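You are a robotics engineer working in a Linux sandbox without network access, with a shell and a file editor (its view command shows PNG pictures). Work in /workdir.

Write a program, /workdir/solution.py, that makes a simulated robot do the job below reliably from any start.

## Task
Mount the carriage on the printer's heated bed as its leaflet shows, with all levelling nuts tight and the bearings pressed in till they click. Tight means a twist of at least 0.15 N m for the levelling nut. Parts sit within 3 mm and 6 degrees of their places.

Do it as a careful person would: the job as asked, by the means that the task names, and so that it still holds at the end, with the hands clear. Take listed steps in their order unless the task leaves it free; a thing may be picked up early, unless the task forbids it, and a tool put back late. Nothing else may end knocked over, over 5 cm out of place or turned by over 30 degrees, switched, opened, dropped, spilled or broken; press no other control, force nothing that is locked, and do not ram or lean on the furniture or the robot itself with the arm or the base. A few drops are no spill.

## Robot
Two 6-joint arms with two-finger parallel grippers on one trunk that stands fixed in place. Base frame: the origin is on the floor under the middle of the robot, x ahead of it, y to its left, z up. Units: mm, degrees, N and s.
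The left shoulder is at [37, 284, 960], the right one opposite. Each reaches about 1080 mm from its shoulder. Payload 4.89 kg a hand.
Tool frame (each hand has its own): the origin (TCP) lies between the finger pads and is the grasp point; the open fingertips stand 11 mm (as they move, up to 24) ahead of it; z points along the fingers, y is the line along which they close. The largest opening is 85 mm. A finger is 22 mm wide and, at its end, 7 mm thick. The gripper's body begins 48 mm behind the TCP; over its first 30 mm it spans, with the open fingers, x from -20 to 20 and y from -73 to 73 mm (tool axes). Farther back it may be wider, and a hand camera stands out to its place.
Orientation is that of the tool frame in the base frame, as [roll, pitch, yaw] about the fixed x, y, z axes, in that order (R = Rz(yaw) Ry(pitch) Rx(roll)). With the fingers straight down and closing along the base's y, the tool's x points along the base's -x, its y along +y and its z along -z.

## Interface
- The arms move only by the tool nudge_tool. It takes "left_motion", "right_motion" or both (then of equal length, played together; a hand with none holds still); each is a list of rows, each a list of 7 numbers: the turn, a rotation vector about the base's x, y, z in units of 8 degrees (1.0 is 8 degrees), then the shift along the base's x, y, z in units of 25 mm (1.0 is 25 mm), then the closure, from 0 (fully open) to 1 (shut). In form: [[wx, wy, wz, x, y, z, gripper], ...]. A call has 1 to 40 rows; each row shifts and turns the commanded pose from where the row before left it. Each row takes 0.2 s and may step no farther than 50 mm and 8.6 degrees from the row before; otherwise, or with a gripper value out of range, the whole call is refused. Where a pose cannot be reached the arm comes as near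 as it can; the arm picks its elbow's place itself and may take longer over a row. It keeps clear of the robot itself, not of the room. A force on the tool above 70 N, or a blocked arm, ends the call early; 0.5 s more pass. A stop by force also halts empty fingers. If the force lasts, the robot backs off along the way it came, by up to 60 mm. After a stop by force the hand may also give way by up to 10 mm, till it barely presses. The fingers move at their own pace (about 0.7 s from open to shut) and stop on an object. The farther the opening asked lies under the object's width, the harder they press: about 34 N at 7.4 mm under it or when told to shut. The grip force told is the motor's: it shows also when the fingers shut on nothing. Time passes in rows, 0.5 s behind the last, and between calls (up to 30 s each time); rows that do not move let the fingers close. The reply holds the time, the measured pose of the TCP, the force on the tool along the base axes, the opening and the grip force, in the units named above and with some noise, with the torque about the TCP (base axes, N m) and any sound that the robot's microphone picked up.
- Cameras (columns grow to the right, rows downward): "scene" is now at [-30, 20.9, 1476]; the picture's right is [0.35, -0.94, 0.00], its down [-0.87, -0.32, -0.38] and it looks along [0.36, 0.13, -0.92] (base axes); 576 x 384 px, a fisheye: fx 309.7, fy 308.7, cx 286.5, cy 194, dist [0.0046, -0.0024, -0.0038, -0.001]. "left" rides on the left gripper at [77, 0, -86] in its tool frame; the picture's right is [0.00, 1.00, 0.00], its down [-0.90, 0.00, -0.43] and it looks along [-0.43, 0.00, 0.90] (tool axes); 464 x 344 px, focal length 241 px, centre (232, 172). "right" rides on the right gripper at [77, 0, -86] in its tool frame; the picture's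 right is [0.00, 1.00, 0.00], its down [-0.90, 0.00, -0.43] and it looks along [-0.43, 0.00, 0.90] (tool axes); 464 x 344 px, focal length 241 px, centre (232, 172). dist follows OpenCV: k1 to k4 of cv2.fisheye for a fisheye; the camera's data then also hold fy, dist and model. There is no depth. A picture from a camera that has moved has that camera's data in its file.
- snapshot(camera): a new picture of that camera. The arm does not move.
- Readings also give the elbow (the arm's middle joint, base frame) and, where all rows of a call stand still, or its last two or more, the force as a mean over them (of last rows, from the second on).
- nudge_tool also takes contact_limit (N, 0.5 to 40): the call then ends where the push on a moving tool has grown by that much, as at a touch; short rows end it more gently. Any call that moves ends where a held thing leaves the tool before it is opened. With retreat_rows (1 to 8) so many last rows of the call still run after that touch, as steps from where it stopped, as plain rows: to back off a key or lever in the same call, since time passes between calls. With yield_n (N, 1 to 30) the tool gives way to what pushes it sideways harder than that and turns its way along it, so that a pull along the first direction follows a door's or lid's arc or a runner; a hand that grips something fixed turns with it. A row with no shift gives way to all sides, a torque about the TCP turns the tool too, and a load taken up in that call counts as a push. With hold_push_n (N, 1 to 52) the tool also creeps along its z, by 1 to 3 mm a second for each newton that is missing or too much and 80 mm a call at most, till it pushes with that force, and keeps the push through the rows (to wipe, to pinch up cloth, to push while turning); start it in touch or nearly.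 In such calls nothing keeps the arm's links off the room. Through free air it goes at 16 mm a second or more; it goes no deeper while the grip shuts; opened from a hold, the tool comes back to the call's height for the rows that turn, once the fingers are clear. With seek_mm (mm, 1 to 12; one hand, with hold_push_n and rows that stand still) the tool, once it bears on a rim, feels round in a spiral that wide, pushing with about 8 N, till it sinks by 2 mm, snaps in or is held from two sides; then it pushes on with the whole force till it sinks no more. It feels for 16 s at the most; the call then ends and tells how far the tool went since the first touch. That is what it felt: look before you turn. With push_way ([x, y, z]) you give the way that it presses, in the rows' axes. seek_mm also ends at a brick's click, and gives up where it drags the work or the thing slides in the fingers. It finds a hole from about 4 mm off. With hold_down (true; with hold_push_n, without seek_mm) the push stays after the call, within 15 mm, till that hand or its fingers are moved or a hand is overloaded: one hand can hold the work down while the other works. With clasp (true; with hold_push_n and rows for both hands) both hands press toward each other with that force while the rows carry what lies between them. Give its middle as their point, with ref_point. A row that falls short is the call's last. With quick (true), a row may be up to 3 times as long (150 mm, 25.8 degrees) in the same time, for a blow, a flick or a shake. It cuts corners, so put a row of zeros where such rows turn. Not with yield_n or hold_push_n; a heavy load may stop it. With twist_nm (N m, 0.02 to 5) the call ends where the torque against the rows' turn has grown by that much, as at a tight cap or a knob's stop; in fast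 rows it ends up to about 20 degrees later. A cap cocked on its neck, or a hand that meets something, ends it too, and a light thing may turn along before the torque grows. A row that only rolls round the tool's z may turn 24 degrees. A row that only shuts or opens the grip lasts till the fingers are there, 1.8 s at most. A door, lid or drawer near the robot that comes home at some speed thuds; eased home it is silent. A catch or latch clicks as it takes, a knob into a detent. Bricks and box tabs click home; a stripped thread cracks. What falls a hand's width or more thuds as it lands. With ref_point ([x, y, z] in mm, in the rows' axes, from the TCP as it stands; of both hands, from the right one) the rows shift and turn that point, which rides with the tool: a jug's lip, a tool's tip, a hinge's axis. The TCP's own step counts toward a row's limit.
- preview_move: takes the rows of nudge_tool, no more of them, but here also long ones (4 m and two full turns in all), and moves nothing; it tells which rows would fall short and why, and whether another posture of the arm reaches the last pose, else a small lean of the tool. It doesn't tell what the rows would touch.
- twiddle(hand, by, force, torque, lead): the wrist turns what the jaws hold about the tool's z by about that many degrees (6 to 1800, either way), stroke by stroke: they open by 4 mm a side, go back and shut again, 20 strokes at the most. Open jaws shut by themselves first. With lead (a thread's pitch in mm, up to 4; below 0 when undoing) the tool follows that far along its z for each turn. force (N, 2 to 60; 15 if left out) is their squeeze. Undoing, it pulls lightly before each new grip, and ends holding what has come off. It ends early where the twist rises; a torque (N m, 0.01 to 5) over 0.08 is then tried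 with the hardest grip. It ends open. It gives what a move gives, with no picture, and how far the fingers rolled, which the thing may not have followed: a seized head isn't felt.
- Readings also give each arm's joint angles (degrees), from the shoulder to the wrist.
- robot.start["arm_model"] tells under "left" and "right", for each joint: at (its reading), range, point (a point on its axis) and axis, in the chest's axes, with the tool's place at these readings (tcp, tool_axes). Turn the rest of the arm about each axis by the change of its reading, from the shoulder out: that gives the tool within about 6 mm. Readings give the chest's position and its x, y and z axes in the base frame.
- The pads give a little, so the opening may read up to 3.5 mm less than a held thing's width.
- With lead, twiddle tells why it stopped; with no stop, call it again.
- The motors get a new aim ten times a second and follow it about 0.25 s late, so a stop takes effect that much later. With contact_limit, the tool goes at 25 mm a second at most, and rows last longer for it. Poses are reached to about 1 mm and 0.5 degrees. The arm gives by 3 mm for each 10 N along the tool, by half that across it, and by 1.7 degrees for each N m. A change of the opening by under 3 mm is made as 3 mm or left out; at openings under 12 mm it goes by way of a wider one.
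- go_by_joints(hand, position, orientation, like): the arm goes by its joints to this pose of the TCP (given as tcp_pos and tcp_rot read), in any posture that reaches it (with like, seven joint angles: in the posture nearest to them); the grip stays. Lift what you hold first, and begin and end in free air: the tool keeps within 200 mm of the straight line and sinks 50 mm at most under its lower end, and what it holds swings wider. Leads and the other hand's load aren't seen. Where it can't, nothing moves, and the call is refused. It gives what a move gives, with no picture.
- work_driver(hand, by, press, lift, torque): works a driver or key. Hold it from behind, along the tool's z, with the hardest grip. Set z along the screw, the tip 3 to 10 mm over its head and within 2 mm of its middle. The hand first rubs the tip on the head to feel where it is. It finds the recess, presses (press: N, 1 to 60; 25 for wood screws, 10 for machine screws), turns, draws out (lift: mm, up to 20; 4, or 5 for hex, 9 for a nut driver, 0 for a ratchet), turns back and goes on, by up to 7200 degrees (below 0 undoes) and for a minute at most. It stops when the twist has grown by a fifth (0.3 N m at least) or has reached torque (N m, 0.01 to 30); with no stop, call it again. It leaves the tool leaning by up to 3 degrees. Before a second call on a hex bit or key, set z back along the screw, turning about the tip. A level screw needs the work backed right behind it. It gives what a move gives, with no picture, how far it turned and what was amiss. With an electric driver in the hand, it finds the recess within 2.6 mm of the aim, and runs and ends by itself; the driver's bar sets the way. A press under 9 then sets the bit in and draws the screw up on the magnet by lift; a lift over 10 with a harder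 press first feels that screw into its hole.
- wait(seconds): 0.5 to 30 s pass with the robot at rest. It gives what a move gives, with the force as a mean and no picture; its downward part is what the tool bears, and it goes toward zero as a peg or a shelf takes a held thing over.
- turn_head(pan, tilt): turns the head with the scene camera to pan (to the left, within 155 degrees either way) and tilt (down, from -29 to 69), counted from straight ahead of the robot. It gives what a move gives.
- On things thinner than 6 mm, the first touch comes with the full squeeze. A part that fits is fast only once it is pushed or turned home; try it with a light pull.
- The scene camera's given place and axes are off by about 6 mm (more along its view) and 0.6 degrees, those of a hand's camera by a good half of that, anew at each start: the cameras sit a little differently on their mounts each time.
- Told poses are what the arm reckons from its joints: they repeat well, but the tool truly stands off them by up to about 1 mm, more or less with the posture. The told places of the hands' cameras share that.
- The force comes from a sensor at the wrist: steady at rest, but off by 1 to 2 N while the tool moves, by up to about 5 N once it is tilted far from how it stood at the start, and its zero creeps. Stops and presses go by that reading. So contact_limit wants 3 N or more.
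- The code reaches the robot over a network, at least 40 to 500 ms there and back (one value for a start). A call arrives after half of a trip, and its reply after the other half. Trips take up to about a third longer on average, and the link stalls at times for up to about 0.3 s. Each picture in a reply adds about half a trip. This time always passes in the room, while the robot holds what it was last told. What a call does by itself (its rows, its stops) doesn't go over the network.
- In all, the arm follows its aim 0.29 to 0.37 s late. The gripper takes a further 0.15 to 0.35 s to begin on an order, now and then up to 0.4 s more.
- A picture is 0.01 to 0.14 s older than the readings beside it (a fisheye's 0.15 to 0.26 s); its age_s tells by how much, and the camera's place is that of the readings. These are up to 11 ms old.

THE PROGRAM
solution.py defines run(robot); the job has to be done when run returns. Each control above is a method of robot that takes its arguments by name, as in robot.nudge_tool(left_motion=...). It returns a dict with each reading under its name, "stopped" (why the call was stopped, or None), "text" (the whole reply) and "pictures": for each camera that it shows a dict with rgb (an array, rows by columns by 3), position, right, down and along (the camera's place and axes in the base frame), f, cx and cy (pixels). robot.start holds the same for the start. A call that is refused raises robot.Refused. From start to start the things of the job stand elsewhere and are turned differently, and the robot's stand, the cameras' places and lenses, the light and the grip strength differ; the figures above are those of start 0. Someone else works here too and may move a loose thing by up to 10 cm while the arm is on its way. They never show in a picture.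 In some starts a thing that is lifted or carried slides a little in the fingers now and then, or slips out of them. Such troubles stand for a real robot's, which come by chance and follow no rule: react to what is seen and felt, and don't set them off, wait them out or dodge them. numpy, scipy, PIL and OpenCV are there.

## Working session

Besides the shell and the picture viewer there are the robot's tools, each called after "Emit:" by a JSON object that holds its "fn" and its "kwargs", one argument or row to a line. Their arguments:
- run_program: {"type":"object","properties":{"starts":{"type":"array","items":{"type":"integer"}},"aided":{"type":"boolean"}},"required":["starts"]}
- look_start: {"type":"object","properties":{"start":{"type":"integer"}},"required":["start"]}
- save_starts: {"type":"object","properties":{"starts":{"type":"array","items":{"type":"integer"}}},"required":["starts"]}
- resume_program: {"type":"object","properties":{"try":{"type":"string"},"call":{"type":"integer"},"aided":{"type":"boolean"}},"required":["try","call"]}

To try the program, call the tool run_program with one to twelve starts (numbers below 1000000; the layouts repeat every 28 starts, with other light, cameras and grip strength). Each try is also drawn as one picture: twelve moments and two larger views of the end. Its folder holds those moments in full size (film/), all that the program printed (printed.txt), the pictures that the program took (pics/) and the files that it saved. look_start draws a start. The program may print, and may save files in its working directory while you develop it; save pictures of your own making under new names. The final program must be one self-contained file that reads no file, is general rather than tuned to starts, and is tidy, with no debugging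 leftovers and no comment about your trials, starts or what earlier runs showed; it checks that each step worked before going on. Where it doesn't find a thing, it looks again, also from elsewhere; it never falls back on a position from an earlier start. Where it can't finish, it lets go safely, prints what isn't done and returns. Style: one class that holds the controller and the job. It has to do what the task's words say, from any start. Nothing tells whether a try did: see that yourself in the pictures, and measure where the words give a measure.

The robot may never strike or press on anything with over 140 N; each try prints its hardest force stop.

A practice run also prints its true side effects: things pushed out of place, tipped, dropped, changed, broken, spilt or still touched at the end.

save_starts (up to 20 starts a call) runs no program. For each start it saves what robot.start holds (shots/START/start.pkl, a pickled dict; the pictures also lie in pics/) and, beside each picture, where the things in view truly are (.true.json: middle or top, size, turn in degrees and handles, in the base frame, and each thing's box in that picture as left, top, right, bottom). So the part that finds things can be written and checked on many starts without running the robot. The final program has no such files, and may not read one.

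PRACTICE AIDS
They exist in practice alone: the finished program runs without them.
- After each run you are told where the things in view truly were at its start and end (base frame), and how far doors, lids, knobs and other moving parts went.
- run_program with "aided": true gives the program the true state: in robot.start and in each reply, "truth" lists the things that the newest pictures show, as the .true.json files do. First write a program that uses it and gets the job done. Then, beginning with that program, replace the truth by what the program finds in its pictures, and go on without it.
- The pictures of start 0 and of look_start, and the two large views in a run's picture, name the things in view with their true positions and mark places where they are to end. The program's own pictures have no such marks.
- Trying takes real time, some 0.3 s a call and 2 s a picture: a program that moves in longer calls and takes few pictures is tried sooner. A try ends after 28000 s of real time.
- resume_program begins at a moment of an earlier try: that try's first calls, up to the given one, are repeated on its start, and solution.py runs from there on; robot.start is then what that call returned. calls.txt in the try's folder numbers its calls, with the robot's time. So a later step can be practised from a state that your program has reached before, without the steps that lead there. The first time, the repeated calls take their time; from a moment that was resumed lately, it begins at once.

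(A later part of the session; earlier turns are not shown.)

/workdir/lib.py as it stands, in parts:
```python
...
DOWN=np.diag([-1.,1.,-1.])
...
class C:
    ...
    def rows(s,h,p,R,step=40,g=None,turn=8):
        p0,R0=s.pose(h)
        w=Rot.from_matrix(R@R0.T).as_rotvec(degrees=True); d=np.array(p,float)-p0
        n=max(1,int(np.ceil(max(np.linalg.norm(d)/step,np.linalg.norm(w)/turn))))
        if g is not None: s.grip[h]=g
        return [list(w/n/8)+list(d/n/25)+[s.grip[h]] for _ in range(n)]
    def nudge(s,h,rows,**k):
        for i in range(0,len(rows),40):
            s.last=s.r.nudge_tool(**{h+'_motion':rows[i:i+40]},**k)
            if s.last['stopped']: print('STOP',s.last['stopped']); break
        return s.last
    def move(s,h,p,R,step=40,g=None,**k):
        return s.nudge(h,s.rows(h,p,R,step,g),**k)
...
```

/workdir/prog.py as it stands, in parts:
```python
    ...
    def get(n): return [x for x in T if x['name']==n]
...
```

View /workdir/v1.png

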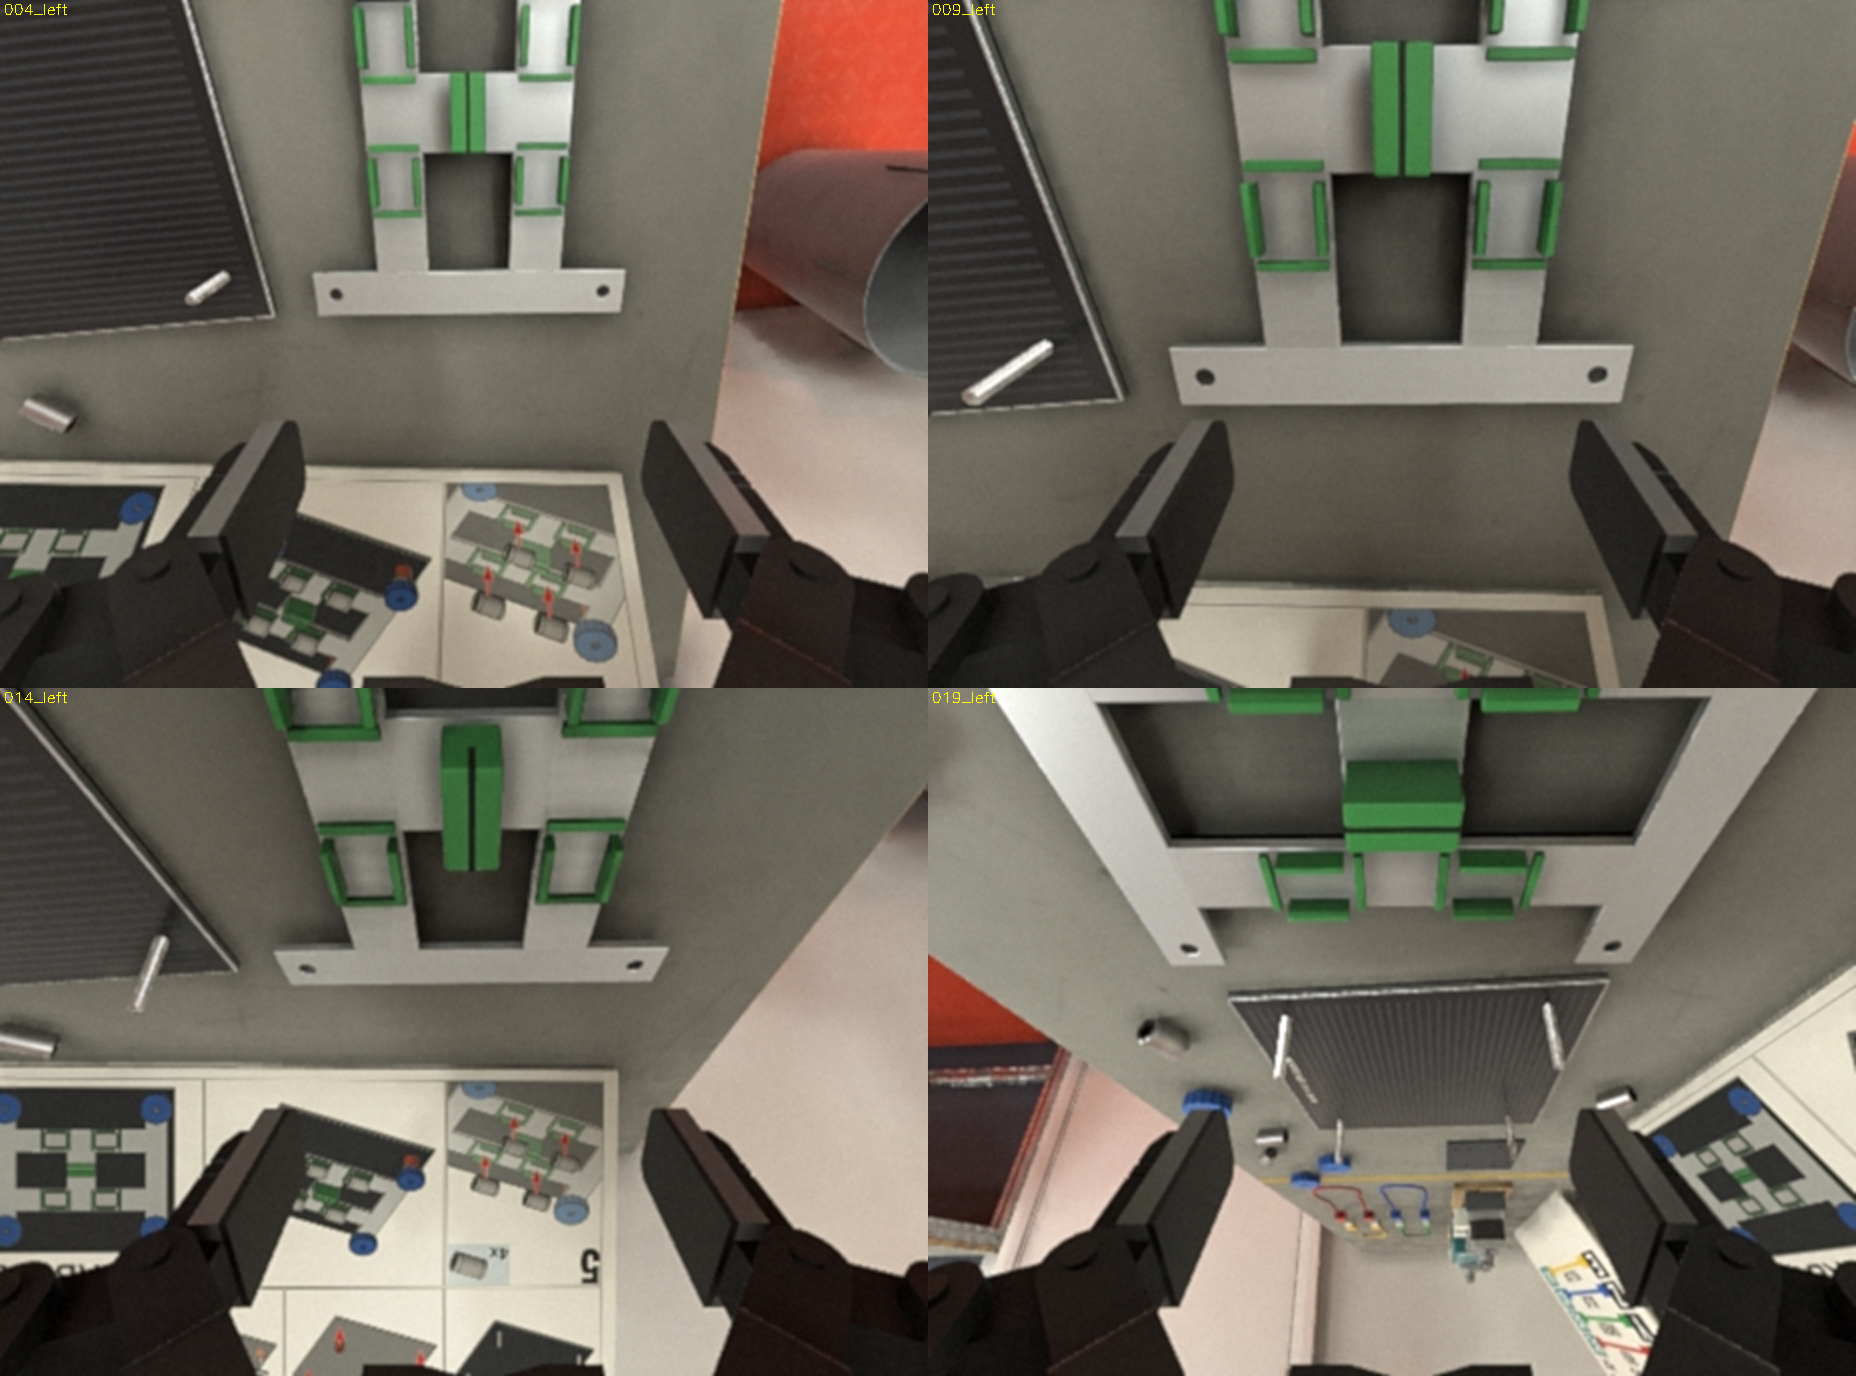

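View /workdir/v2.png

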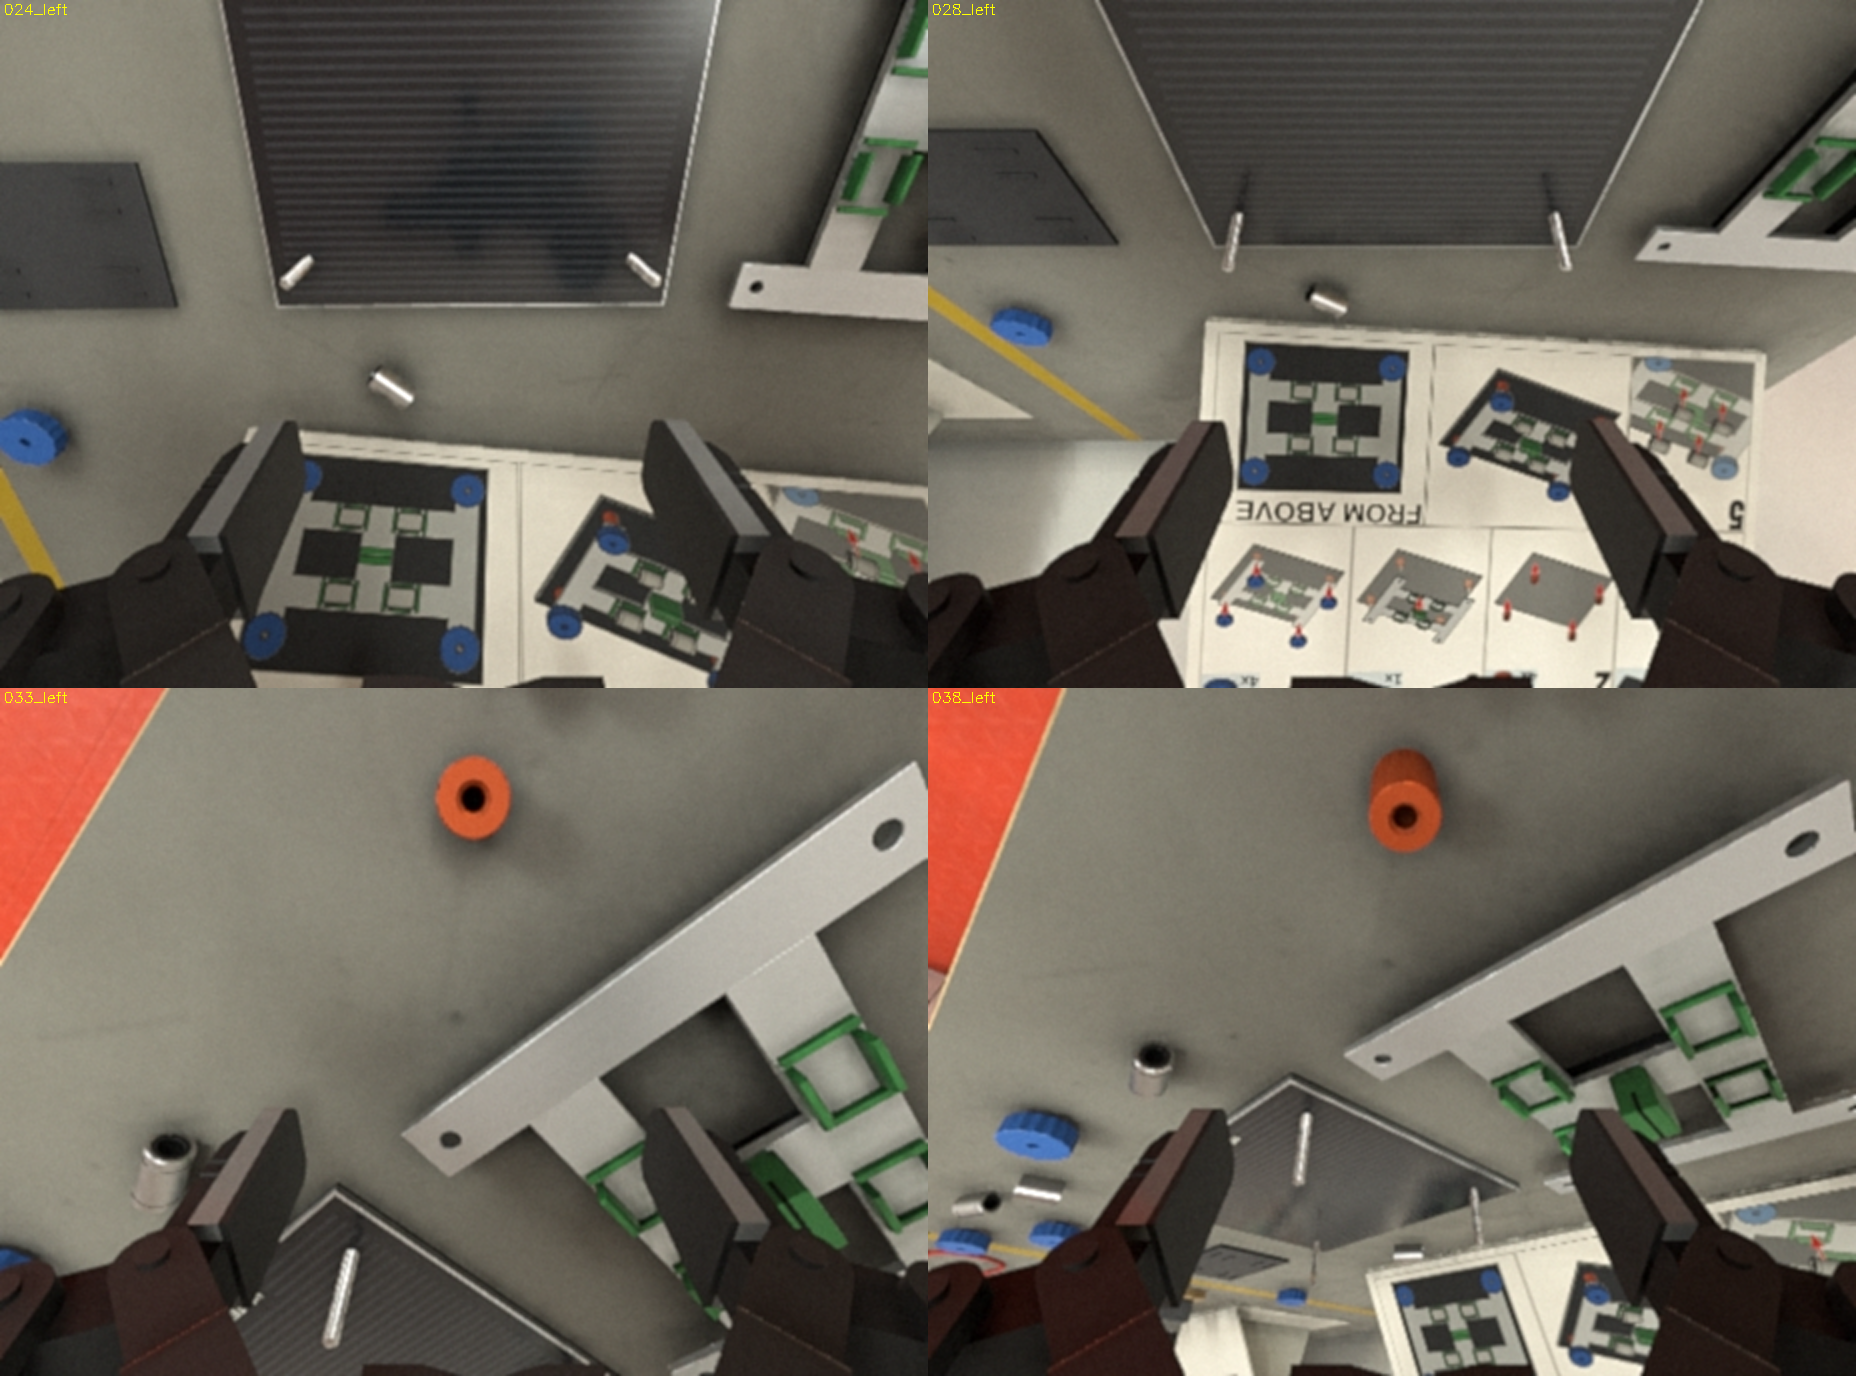

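View /workdir/v3.png

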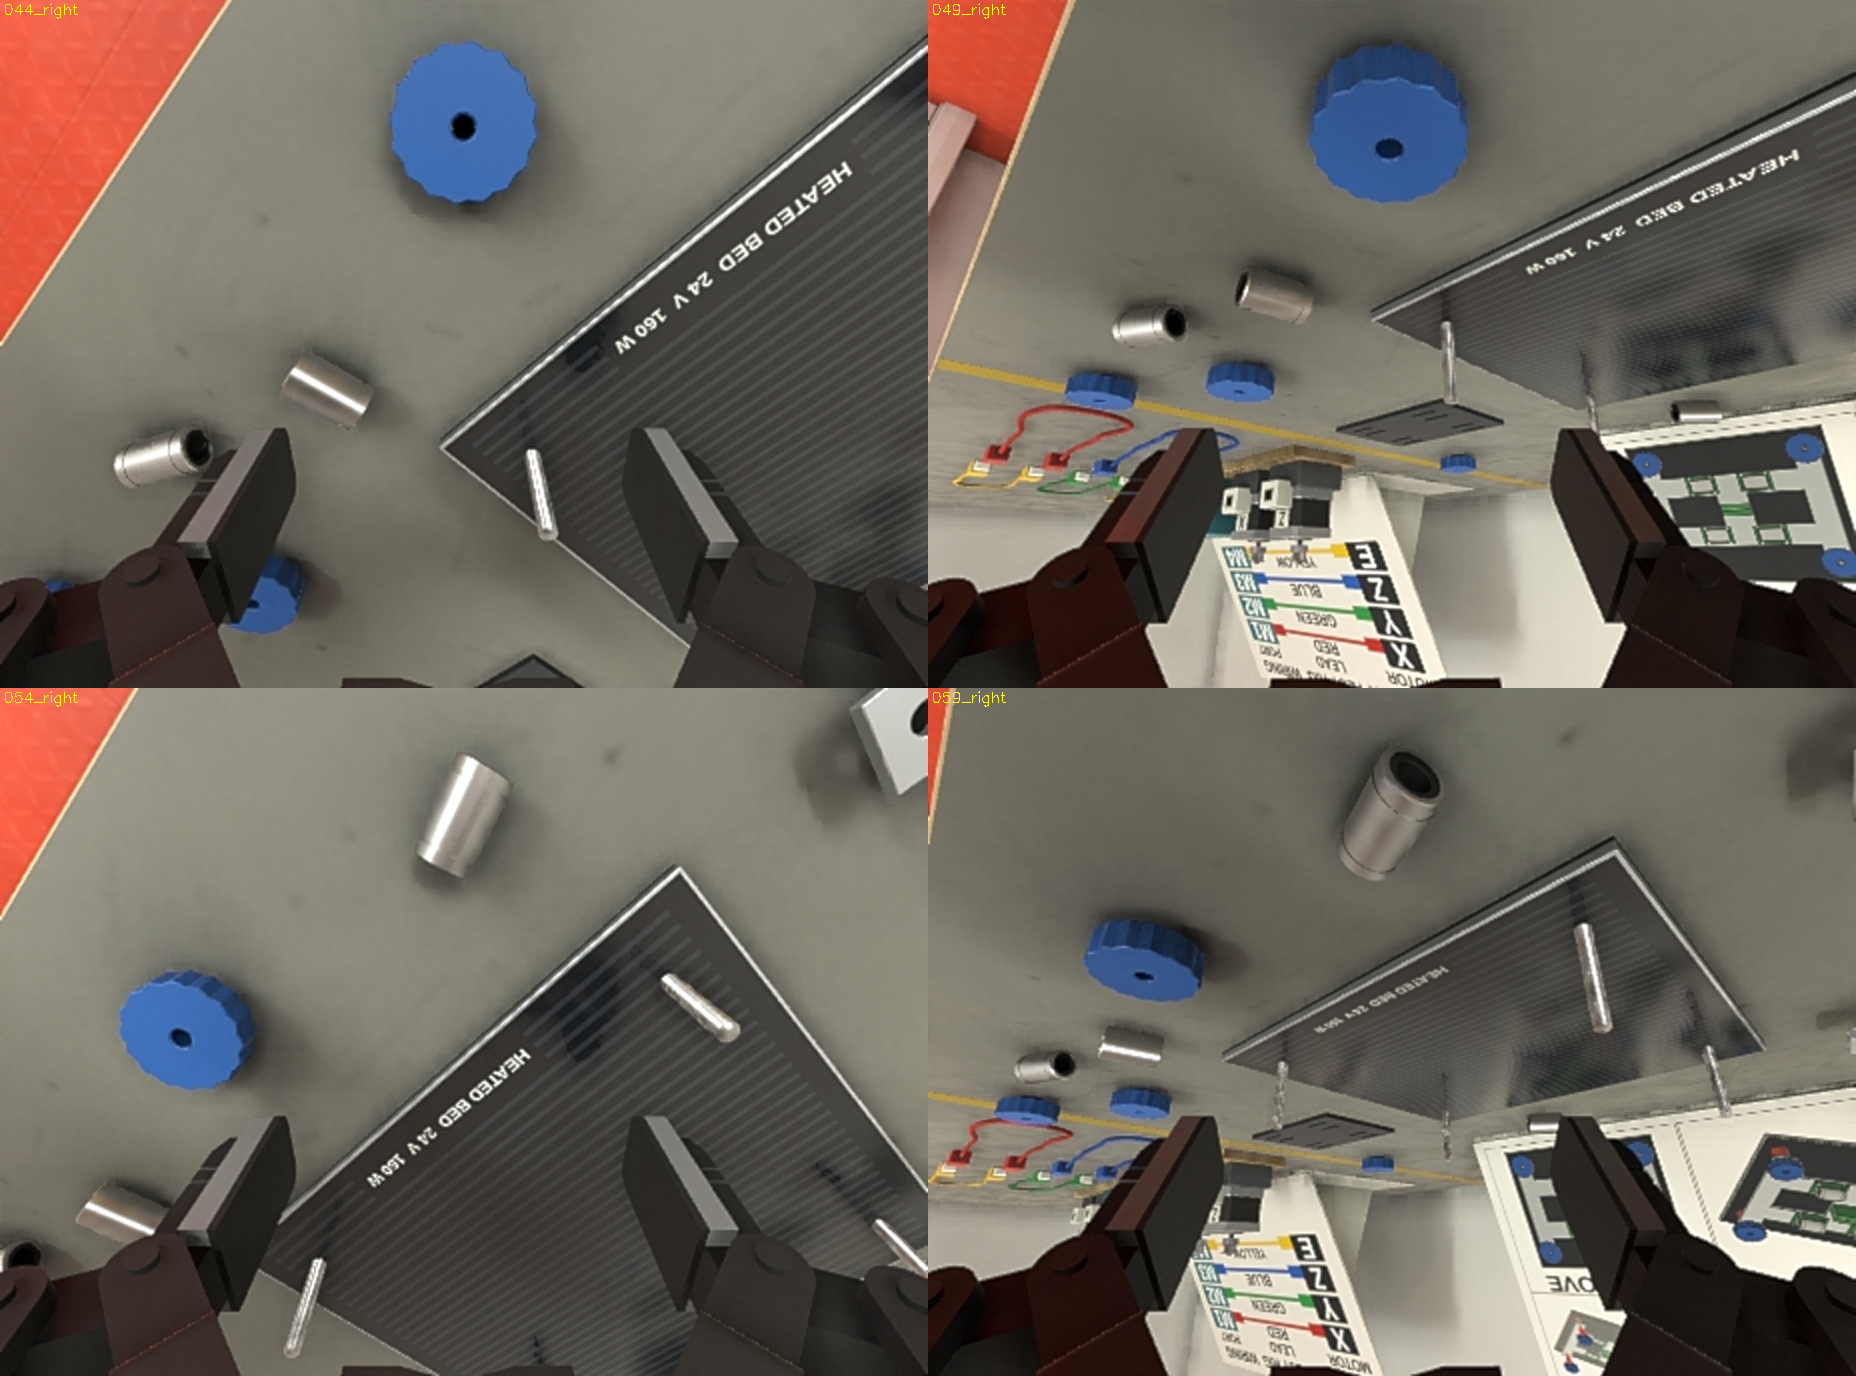

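```bash
cd /workdir; cat > reach.py <<'E'
import json,numpy as np
B={'L':np.array([60,420]),'R':np.array([60,-420])}
def d(p): return tuple(int(np.linalg.norm(np.array(p[:2])-b)) for b in B.values())
for s in range(28):
    t=json.load(open(f'shots/{s}/pics/000_scene.true.json'))['things']
    g=lambda n:[x for x in t if x['name']==n]
    b=g('heated bed')[0]; a=np.radians(b['yaw']); R=np.array([[np.cos(a),-np.sin(a)],[np.sin(a),np.cos(a)]])
    sc=[np.array(b['centre'][:2])+R@[i*80,j*65] for i in(1,-1) for j in(1,-1)]
    print(s,'screws',sorted(min(d(p)) for p in sc),'bed',d(b['centre']),'car',d(g('bed carriage')[0]['centre']),'sp',sorted(min(d(x['centre'])) for x in g('silicone spacer')),'nut',sorted(min(d(x['centre'])) for x in g('levelling nut')),'br',sorted(min(d(x['centre'])) for x in g('linear bearing')), set(x.get('tilt') for x in t))
E
python3 reach.py
cat > geo.py <<'E'
import json,numpy as np,cv2
def load(f):
    c=json.load(open(f[:-4]+'.json')); c={k:np.array(v) if isinstance(v,list) else v for k,v in c.items()}
    c['rgb']=cv2.imread(f)[...,::-1].copy(); return c
def ray(c,u,v):
    d=c['right']*(u-c['cx'])/c['f']+c['down']*(v-c['cy'])/c['f']+c['along']; return d/np.linalg.norm(d)
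def hit(c,u,v,z):
    d=ray(c,u,v); return c['position']+d*(z-c['position'][2])/d[2]
def proj(c,P):
    q=np.asarray(P)-c['position']; z=q@c['along']
    return np.stack([c['cx']+c['f']*(q@c['right'])/z,c['cy']+c['f']*(q@c['down'])/z],-1)
def ortho(c,ctr,yaw,z,hw,hh,s):
    a=np.radians(yaw); ex=np.array([np.cos(a),np.sin(a),0]); ey=np.array([-np.sin(a),np.cos(a),0])
    X,Y=np.meshgrid(np.arange(-hw*s,hw*s+1)/s,-np.arange(-hh*s,hh*s+1)/s)
    P=np.array([ctr[0],ctr[1],z])+X[...,None]*ex+Y[...,None]*ey
    uv=proj(c,P).astype(np.float32)
    return cv2.remap(c['rgb'],uv[...,0],uv[...,1],cv2.INTER_CUBIC)
def tri(obs):
    A=np.zeros((3,3));b=np.zeros(3)
    for c,u,v in obs:
        d=ray(c,u,v);M=np.eye(3)-np.outer(d,d);A+=M;b+=M@c['position']
    return np.linalg.solve(A,b)
E
python3 - <<'E'
from geo import *
P='runs/005_start8/pics/'
a,b,c,d=[load(P+n+'_left.png') for n in('004','009','014','019')]
def loc(p,ctr,yaw):
    t=np.radians(yaw);q=p-np.array([*ctr,0]);return np.round([q[0]*np.cos(t)+q[1]*np.sin(t),-q[0]*np.sin(t)+q[1]*np.cos(t),q[2]],1)
h=lambda c,x,y:(c,(x%928)/2-.25,(y%688)/2-.25)
for o in ([h(a,336,294),h(b,1205,377),h(c,307,969),h(d,1612,946)],[h(a,602,290),h(b,1597,374),h(c,634,965)]):
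    print(loc(tri(o),(493,83),40))
for z in (756,):
    im=ortho(b,(493,83),40,z,100,80,5)
    cv2.imwrite('v.png',im[...,::-1])
E
```

```text
0 screws [773, 787, 889, 908] bed (869, 879) car (787, 1034) sp [618, 664, 706, 756] nut [689, 698, 766, 833] br [579, 629, 756, 894] {0, None}
1 screws [691, 717, 809, 832] bed (815, 787) car (806, 1046) sp [643, 655, 681, 964] nut [632, 665, 692, 912] br [591, 757, 942, 946] {0, None}
2 screws [774, 795, 895, 911] bed (891, 866) car (782, 987) sp [636, 681, 719, 768] nut [627, 657, 693, 908] br [673, 682, 710, 753] {0, None, 90}
3 screws [768, 788, 888, 905] bed (884, 861) car (715, 968) sp [661, 688, 721, 741] nut [596, 691, 700, 720] br [654, 750, 753, 935] {0, None}
4 screws [785, 844, 906, 963] bed (878, 938) car (769, 1058) sp [569, 606, 652, 759] nut [625, 725, 764, 953] br [694, 728, 778, 959] {0, None}
5 screws [668, 722, 726, 855] bed (766, 783) car (518, 759) sp [600, 629, 656] nut [612, 670, 723, 774] br [792, 1009] {0, None}
6 screws [742, 780, 864, 894] bed (877, 834) car (901, 1047) sp [697, 713, 751, 776] nut [639, 677, 905, 906] br [582, 664, 890, 977] {0, None}
7 screws [751, 753, 868, 872] bed (847, 846) car (820, 1053) sp [627, 690, 699, 933] nut [619, 697, 717, 750] br [706, 773, 896, 981] {0, None, 90}
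8 screws [600, 641, 687, 763] bed (757, 678) car (548, 663) sp [429, 459, 501, 518] nut [539, 668, 670, 926] br [529, 592, 603, 821] {0, None}
9 screws [747, 788, 868, 903] bed (884, 839) car (769, 932) sp [624, 658, 693, 966] nut [623, 674, 713, 924] br [680, 715, 874] {0, None, 90}
10 screws [742, 778, 866, 890] bed (833, 877) car (753, 1020) sp [587, 650, 705, 952] nut [681, 688, 896, 986] br [753, 924, 972] {0, None, 90}
11 screws [718, 792, 840, 904] bed (810, 907) car (820, 1102) sp [591, 638, 658, 668] nut [698, 707, 960, 966] br [693, 722, 767, 832] {0, None}
12 screws [742, 766, 854, 889] bed (841, 856) car (833, 1044) sp [637, 641, 700, 701] nut [666, 676, 725, 972] br [678, 693, 907, 943] {0, None}
13 screws [755, 778, 872, 897] bed (850, 872) car (739, 1004) sp [598, 660, 706, 727] nut [626, 685, 723, 729] br [657, 686, 763, 847] {0, None, 6}
14 screws [682, 713, 735, 858] bed (773, 776) car (554, 838) sp [502, 511, 648, 680] nut [655, 780, 826, 1048] br [724, 744, 795, 963] {0}
15 screws [765, 816, 888, 930] bed (855, 913) car (812, 1061) sp [670, 671, 673, 851] nut [691, 713, 757, 759] br [729, 758, 987] {0, None}
16 screws [800, 863, 942, 1004] bed (902, 961) car (865, 1095) sp [687, 720, 753, 763] nut [642, 713, 791, 972] br [711, 759, 798, 1002] {0, None, 90}
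17 screws [739, 783, 860, 898] bed (831, 880) car (808, 1094) sp [592, 608, 655, 695] nut [675, 721, 728, 730] br [642, 801, 952, 985] {0, None}
18 screws [794, 839, 949, 974] bed (942, 890) car (833, 999) sp [664, 699, 723, 733] nut [645, 706, 713, 717] br [705, 771, 802, 967] {0, None}
19 screws [718, 734, 836, 850] bed (831, 813) car (779, 990) sp [563, 603, 644, 647] nut [640, 693, 716, 925] br [641, 672, 900, 922] {0, None}
20 screws [785, 827, 907, 944] bed (923, 876) car (816, 983) sp [669, 673, 729, 766] nut [643, 716, 730, 941] br [621, 676, 767, 915] {0, None, 3, 90}
21 screws [714, 784, 837, 898] bed (805, 917) car (762, 1063) sp [630, 630, 675, 775] nut [632, 696, 720, 745] br [697, 879, 939] {0, None, 90}
22 screws [703, 782, 823, 892] bed (896, 796) car (845, 958) sp [655, 682, 738, 955] nut [618, 633, 897, 967] br [658, 671, 731, 743] {0, None}
23 screws [639, 704, 770, 840] bed (833, 739) car (549, 705) sp [556, 627, 688] nut [609, 703, 739, 961] br [650, 735, 842, 896] {0}
24 screws [721, 788, 844, 903] bed (810, 908) car (806, 1105) sp [627, 650, 665, 670] nut [674, 772, 928, 962] br [636, 721, 736, 772] {0, None}
25 screws [587, 627, 675, 749] bed (746, 665) car (499, 684) sp [521] nut [589, 757, 862, 930] br [681, 701, 779, 863] {0, None, 90}
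26 screws [781, 830, 909, 951] bed (949, 864) car (814, 979) sp [640, 719, 756, 990] nut [707, 708, 717, 820] br [755, 776, 868, 962] {0, None}
27 screws [718, 778, 844, 896] bed (805, 914) car (786, 1107) sp [600, 664, 678, 687] nut [728, 755, 915, 950] br [664, 742, 779, 933] {0, None, 90}
[ 81.  -63.7 753.9]
[ 77.8  68.6 754.9]
```

```bash
cd /workdir; python3 - <<'E'
import json
for s in range(28):
    t=json.load(open(f'shots/{s}/pics/000_scene.true.json'))['things']
    for x in t:
        if x.get('tilt'): print(s,x)
E
```

```text
2 {'name': 'red plug', 'centre': [657.0, -582.0, 746.0], 'size': [16.0, 13.0, 45.0], 'yaw': -180.0, 'tilt': 90, 'foot_top_z': [740.0, 753.0], 'box': [453, 227, 463, 234]}
7 {'name': 'red plug', 'centre': [657.0, -532.0, 746.0], 'size': [16.0, 13.0, 45.0], 'yaw': -180.0, 'tilt': 90, 'foot_top_z': [740.0, 753.0], 'box': [456, 226, 467, 232]}
9 {'name': 'red plug', 'centre': [657.0, -582.0, 746.0], 'size': [16.0, 13.0, 45.0], 'yaw': -180.0, 'tilt': 90, 'foot_top_z': [740.0, 753.0]}
10 {'name': 'red plug', 'centre': [657.0, -482.0, 746.0], 'size': [16.0, 13.0, 45.0], 'yaw': -180.0, 'tilt': 90, 'foot_top_z': [740.0, 753.0], 'box': [448, 180, 461, 187]}
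10 {'name': 'red plug', 'centre': [703.0, -482.0, 746.0], 'size': [16.0, 13.0, 45.0], 'yaw': 180.0, 'tilt': 90, 'foot_top_z': [740.0, 753.0], 'box': [446, 170, 458, 177]}
13 {'name': 'bed carriage', 'centre': [785.0, 275.0, 763.0], 'size': [182.0, 152.0, 22.0], 'yaw': -176.0, 'tilt': 6, 'foot_top_z': [740.0, 785.0], 'box': [109, 54, 163, 107]}
16 {'name': 'red plug', 'centre': [707.0, -482.0, 746.0], 'size': [16.0, 13.0, 45.0], 'yaw': -180.0, 'tilt': 90, 'foot_top_z': [740.0, 753.0], 'box': [424, 221, 437, 227]}
20 {'name': 'linear bearing', 'centre': [810.0, -258.0, 752.0], 'size': [24.0, 15.0, 15.0], 'yaw': 55.0, 'tilt': 3, 'foot_top_z': [744.0, 760.0]}
20 {'name': 'red plug', 'centre': [707.0, -582.0, 746.0], 'size': [16.0, 13.0, 45.0], 'yaw': -180.0, 'tilt': 90, 'foot_top_z': [740.0, 753.0], 'box': [480, 219, 491, 225]}
21 {'name': 'red plug', 'centre': [657.0, -432.0, 746.0], 'size': [16.0, 13.0, 45.0], 'yaw': -180.0, 'tilt': 90, 'foot_top_z': [740.0, 753.0], 'box': [332, 124, 344, 131]}
25 {'name': 'red plug', 'centre': [912.0, -549.0, 746.0], 'size': [16.0, 13.0, 45.0], 'yaw': -135.0, 'tilt': 90, 'foot_top_z': [740.0, 753.0]}
27 {'name': 'red plug', 'centre': [657.0, -432.0, 746.0], 'size': [16.0, 13.0, 45.0], 'yaw': -180.0, 'tilt': 90, 'foot_top_z': [740.0, 753.0], 'box': [479, 338, 494, 350]}
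```

View /workdir/v.png

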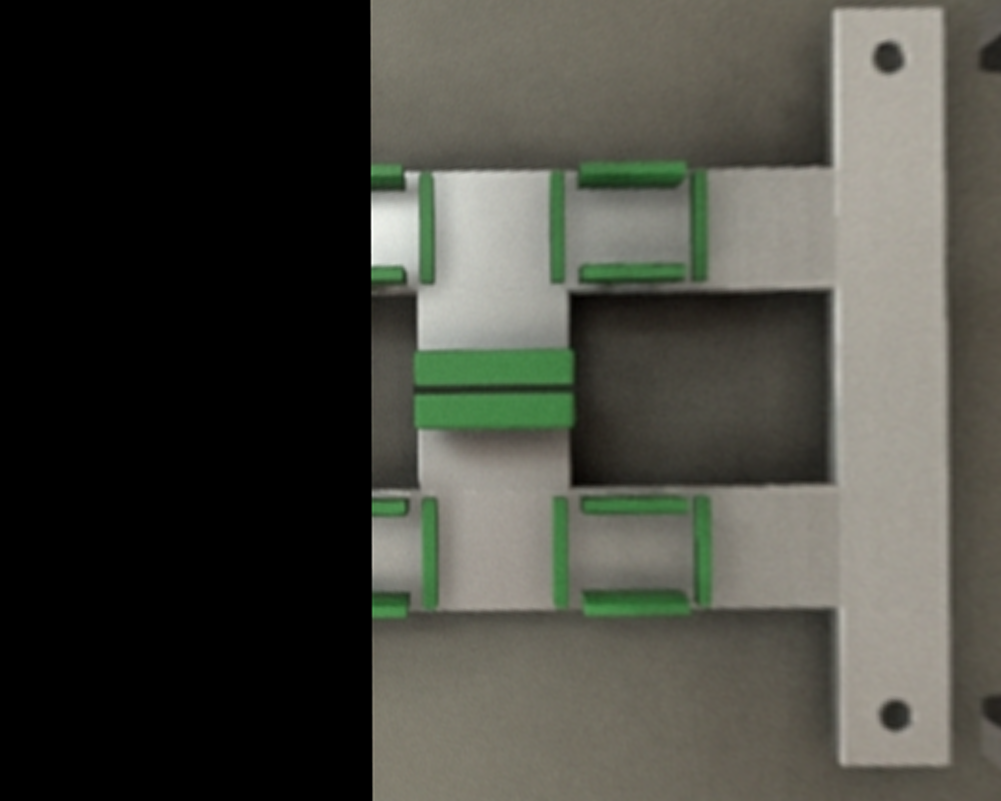

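```bash
cd /workdir; cat > prog.py <<'E'
def run(robot):
    c=C(robot)
    T=robot.start['truth']
    def get(n): return [x for x in T if x['name']==n]
    def pr(tag,h='left'):
        l=c.last; print(tag,l['time'],l[h+'_tcp_pos'],l[h+'_tcp_rot'],'F',l[h+'_force'],'T',l[h+'_wrist_torque'],'w',l[h+'_grip_width'],l[h+'_finger_force'],l['stopped'])
    h='left'
    P=np.array([430,160,900.])
    c.move(h,P,DOWN); pr('a')
    for i in range(2):
        c.last=robot.wait(seconds=0.5); pr('wait')
    for i in range(3):
        c.move(h,P,DOWN); pr('again')
    for i in range(4):
        c.nudge(h,[[0,0,0,.3/25,0,0,0]]); pr('+.3')
    for i in range(4):
        c.nudge(h,[[0,0,0,-.3/25,0,0,0]]); pr('-.3')
    for i in range(3):
        c.nudge(h,[[0,0,0,0,0,0,0]]); pr('0')
    P=np.array([360,160,790.])
    c.move(h,[360,160,900],DOWN)
    for g in (0,.25,.5,.6,.7,.8,1):
        c.move(h,P,DOWN,g=g); c.move(h,P,DOWN,g=g);pr('g%.2f'%g)
        robot.snapshot(camera=h)
        c.move(h,P-[0,0,45],DOWN,step=3,contact_limit=4); pr('touch')
        if g==0: print(c.last['text'])
    c.move(h,[360,160,850],DOWN)
    print(robot.preview_move(left_motion=c.rows(h,[1000,100,800],DOWN))['text'])
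    r=robot.preview_move(left_motion=[[0,0,0,26,0,0,0]]);print(r)
    r=robot.preview_move(left_motion=[[0,0,0,10,0,0,0]]);print(r)
E
cat lib.py prog.py > solution.py
```

```text
(no output)
```

Emit:
{"fn": "run_program", "kwargs": {
  "starts": [8],
  "aided": true
}}

```text
start 8: the program ran to its end; ended at 61 s after 50 calls; force stops 0; side effects: none; picture: runs/006_start8/film.png
truly, at the start (base frame, mm): heated bed middle [640.0, -67.0, 759.0], turned -45.0 degrees; bed carriage middle [493.0, 83.0, 763.0], turned 40.0 degrees; silicone spacer middle [348.0, 9.0, 749.0], turned -5.0 degrees; silicone spacer middle [333.0, 51.0, 749.0], turned -41.0 degrees; silicone spacer middle [382.0, -13.0, 749.0], turned -145.0 degrees; silicone spacer middle [351.0, 104.0, 749.0], turned 90.0 degrees; levelling nut middle [550.0, -194.0, 747.0], turned 61.0 degrees; linear bearing middle [767.0, -1.0, 747.0], turned -85.0 degrees; levelling nut middle [712.0, -271.0, 747.0], turned 164.0 degrees; linear bearing middle [623.0, -235.0, 747.0], turned -125.0 degrees; levelling nut middle [727.0, -352.0, 747.0], turned 73.0 degrees; linear bearing middle [649.0, -290.0, 747.0], turned -72.0 degrees; levelling nut middle [940.0, -129.0, 747.0], turned 116.0 degrees; linear bearing middle [494.0, -116.0, 747.0], turned -27.0 degrees; printer bed leaflet middle [793.0, 183.0, 873.0], turned -52.0 degrees; red lead middle [846.0, -450.0, 742.0]
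truly, at the end (base frame, mm): heated bed middle [640.0, -67.0, 759.0], turned -45.0 degrees; bed carriage middle [493.0, 83.0, 763.0], turned 40.0 degrees; silicone spacer middle [348.0, 9.0, 749.0], turned -5.0 degrees; silicone spacer middle [333.0, 51.0, 749.0], turned -41.0 degrees; silicone spacer middle [382.0, -13.0, 749.0], turned -145.0 degrees; silicone spacer middle [351.0, 104.0, 749.0], turned 90.0 degrees; levelling nut middle [550.0, -194.0, 747.0], turned 61.0 degrees; linear bearing middle [767.0, -1.0, 747.0], turned -85.0 degrees; levelling nut middle [712.0, -271.0, 747.0], turned 164.0 degrees; linear bearing middle [623.0, -235.0, 747.0], turned -125.0 degrees; levelling nut middle [727.0, -352.0, 747.0], turned 73.0 degrees; linear bearing middle [649.0, -290.0, 747.0], turned -72.0 degrees; levelling nut middle [940.0, -129.0, 747.0], turned 116.0 degrees; linear bearing middle [494.0, -116.0, 747.0], turned -27.0 degrees; carriage rest middle [493.0, 83.0, 746.0], turned 40.0 degrees; printer bed leaflet middle [793.0, 183.0, 873.0], turned -52.0 degrees
0, 265.0], 'yaw': -52.0, 'tilt': 0, 'foot_top_z': [740.0, 1005.0]}], 'pictures': {}}
{'stopped': None, 'text': 'every row is in reach', 'every row is in reach': '', 'truth': [{'name': 'heated bed', 'centre': [640.0, -67.0, 759.0], 'size': [200.0, 180.0, 39.0], 'yaw': -45.0, 'tilt': 0, 'foot_top_z': [740.0, 779.0]}, {'name': 'bed carriage', 'centre': [493.0, 83.0, 763.0], 'size': [182.0, 152.0, 22.0], 'yaw': 40.0, 'tilt': 0, 'foot_top_z': [752.0, 774.0]}, {'name': 'silicone spacer', 'centre': [348.0, 9.0, 749.0], 'size': [16.0, 16.0, 18.0], 'yaw': -5.0, 'tilt': 0, 'foot_top_z': [740.0, 758.0]}, {'name': 'silicone spacer', 'centre': [333.0, 51.0, 749.0], 'size': [16.0, 16.0, 18.0], 'yaw': -41.0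, 'tilt': 0, 'foot_top_z': [740.0, 758.0]}, {'name': 'silicone spacer', 'centre': [382.0, -13.0, 749.0], 'size': [16.0, 16.0, 18.0], 'yaw': -145.0, 'tilt': 0, 'foot_top_z': [740.0, 758.0]}, {'name': 'silicone spacer', 'centre': [351.0, 104.0, 749.0], 'size': [16.0, 16.0, 18.0], 'yaw': 90.0, 'tilt': 0, 'foot_top_z': [740.0, 758.0]}, {'name': 'levelling nut', 'centre': [550.0, -194.0, 747.0], 'size': [34.0, 34.0, 14.0], 'yaw': 61.0, 'tilt': 0, 'foot_top_z': [740.0, 754.0]}, {'name': 'linear bearing', 'centre': [767.0, -1.0, 747.0], 'size': [24.0, 15.0, 15.0], 'yaw': -85.0, 'tilt': 0, 'foot_top_z': [740.0, 755.0]}, {'name': 'levelling nut', 'centre': [712.0, -271.0, 747.0], 'size': [34.0, 34.0, 14.0], 'yaw': 164.0, 'tilt': 0, 'foot_top_z': [740.0, 754.0]}, {'name': 'linear bearing', 'centre': [623.0, -235.0, 747.0], 'size': [24.0, 15.0, 15.0], 'yaw': -125.0, 'tilt': 0, 'foot_top_z': [740.0, 755.0]}, {'name': 'levelling nut', 'centre': [727.0, -352.0, 747.0], 'size': [34.0, 34.0, 14.0], 'yaw': 73.0, 'tilt': 0, 'foot_top_z': [740.0, 754.0]}, {'name': 'linear bearing', 'centre': [649.0, -290.0, 747.0], 'size': [24.0, 15.0, 15.0], 'yaw': -72.0, 'tilt': 0, 'foot_top_z': [740.0, 755.0]}, {'name': 'levelling nut', 'centre': [940.0, -129.0, 747.0], 'size': [34.0, 34.0, 14.0], 'yaw': 116.0, 'tilt': 0, 'foot_top_z': [740.0, 754.0]}, {'name': 'linear bearing', 'centre': [494.0, -116.0, 747.0], 'size': [24.0, 15.0, 15.0], 'yaw': -27.0, 'tilt': 0, 'foot_top_z': [740.0, 755.0]}, {'name': 'carriage rest', 'centre': [493.0, 83.0, 746.0], 'size': [156.0, 74.0, 12.0], 'yaw': 40.0, 'tilt': 0, 'foot_top_z': [740.0, 752.0]}, {'name': 'printer bed leaflet', 'centre': [793.0, 183.0, 873.0], 'size': [420.0, 193.0, 265.0], 'yaw': -52.0, 'tilt': 0, 'foot_top_z': [740.0, 1005.0]}], 'pictures': {}}
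```

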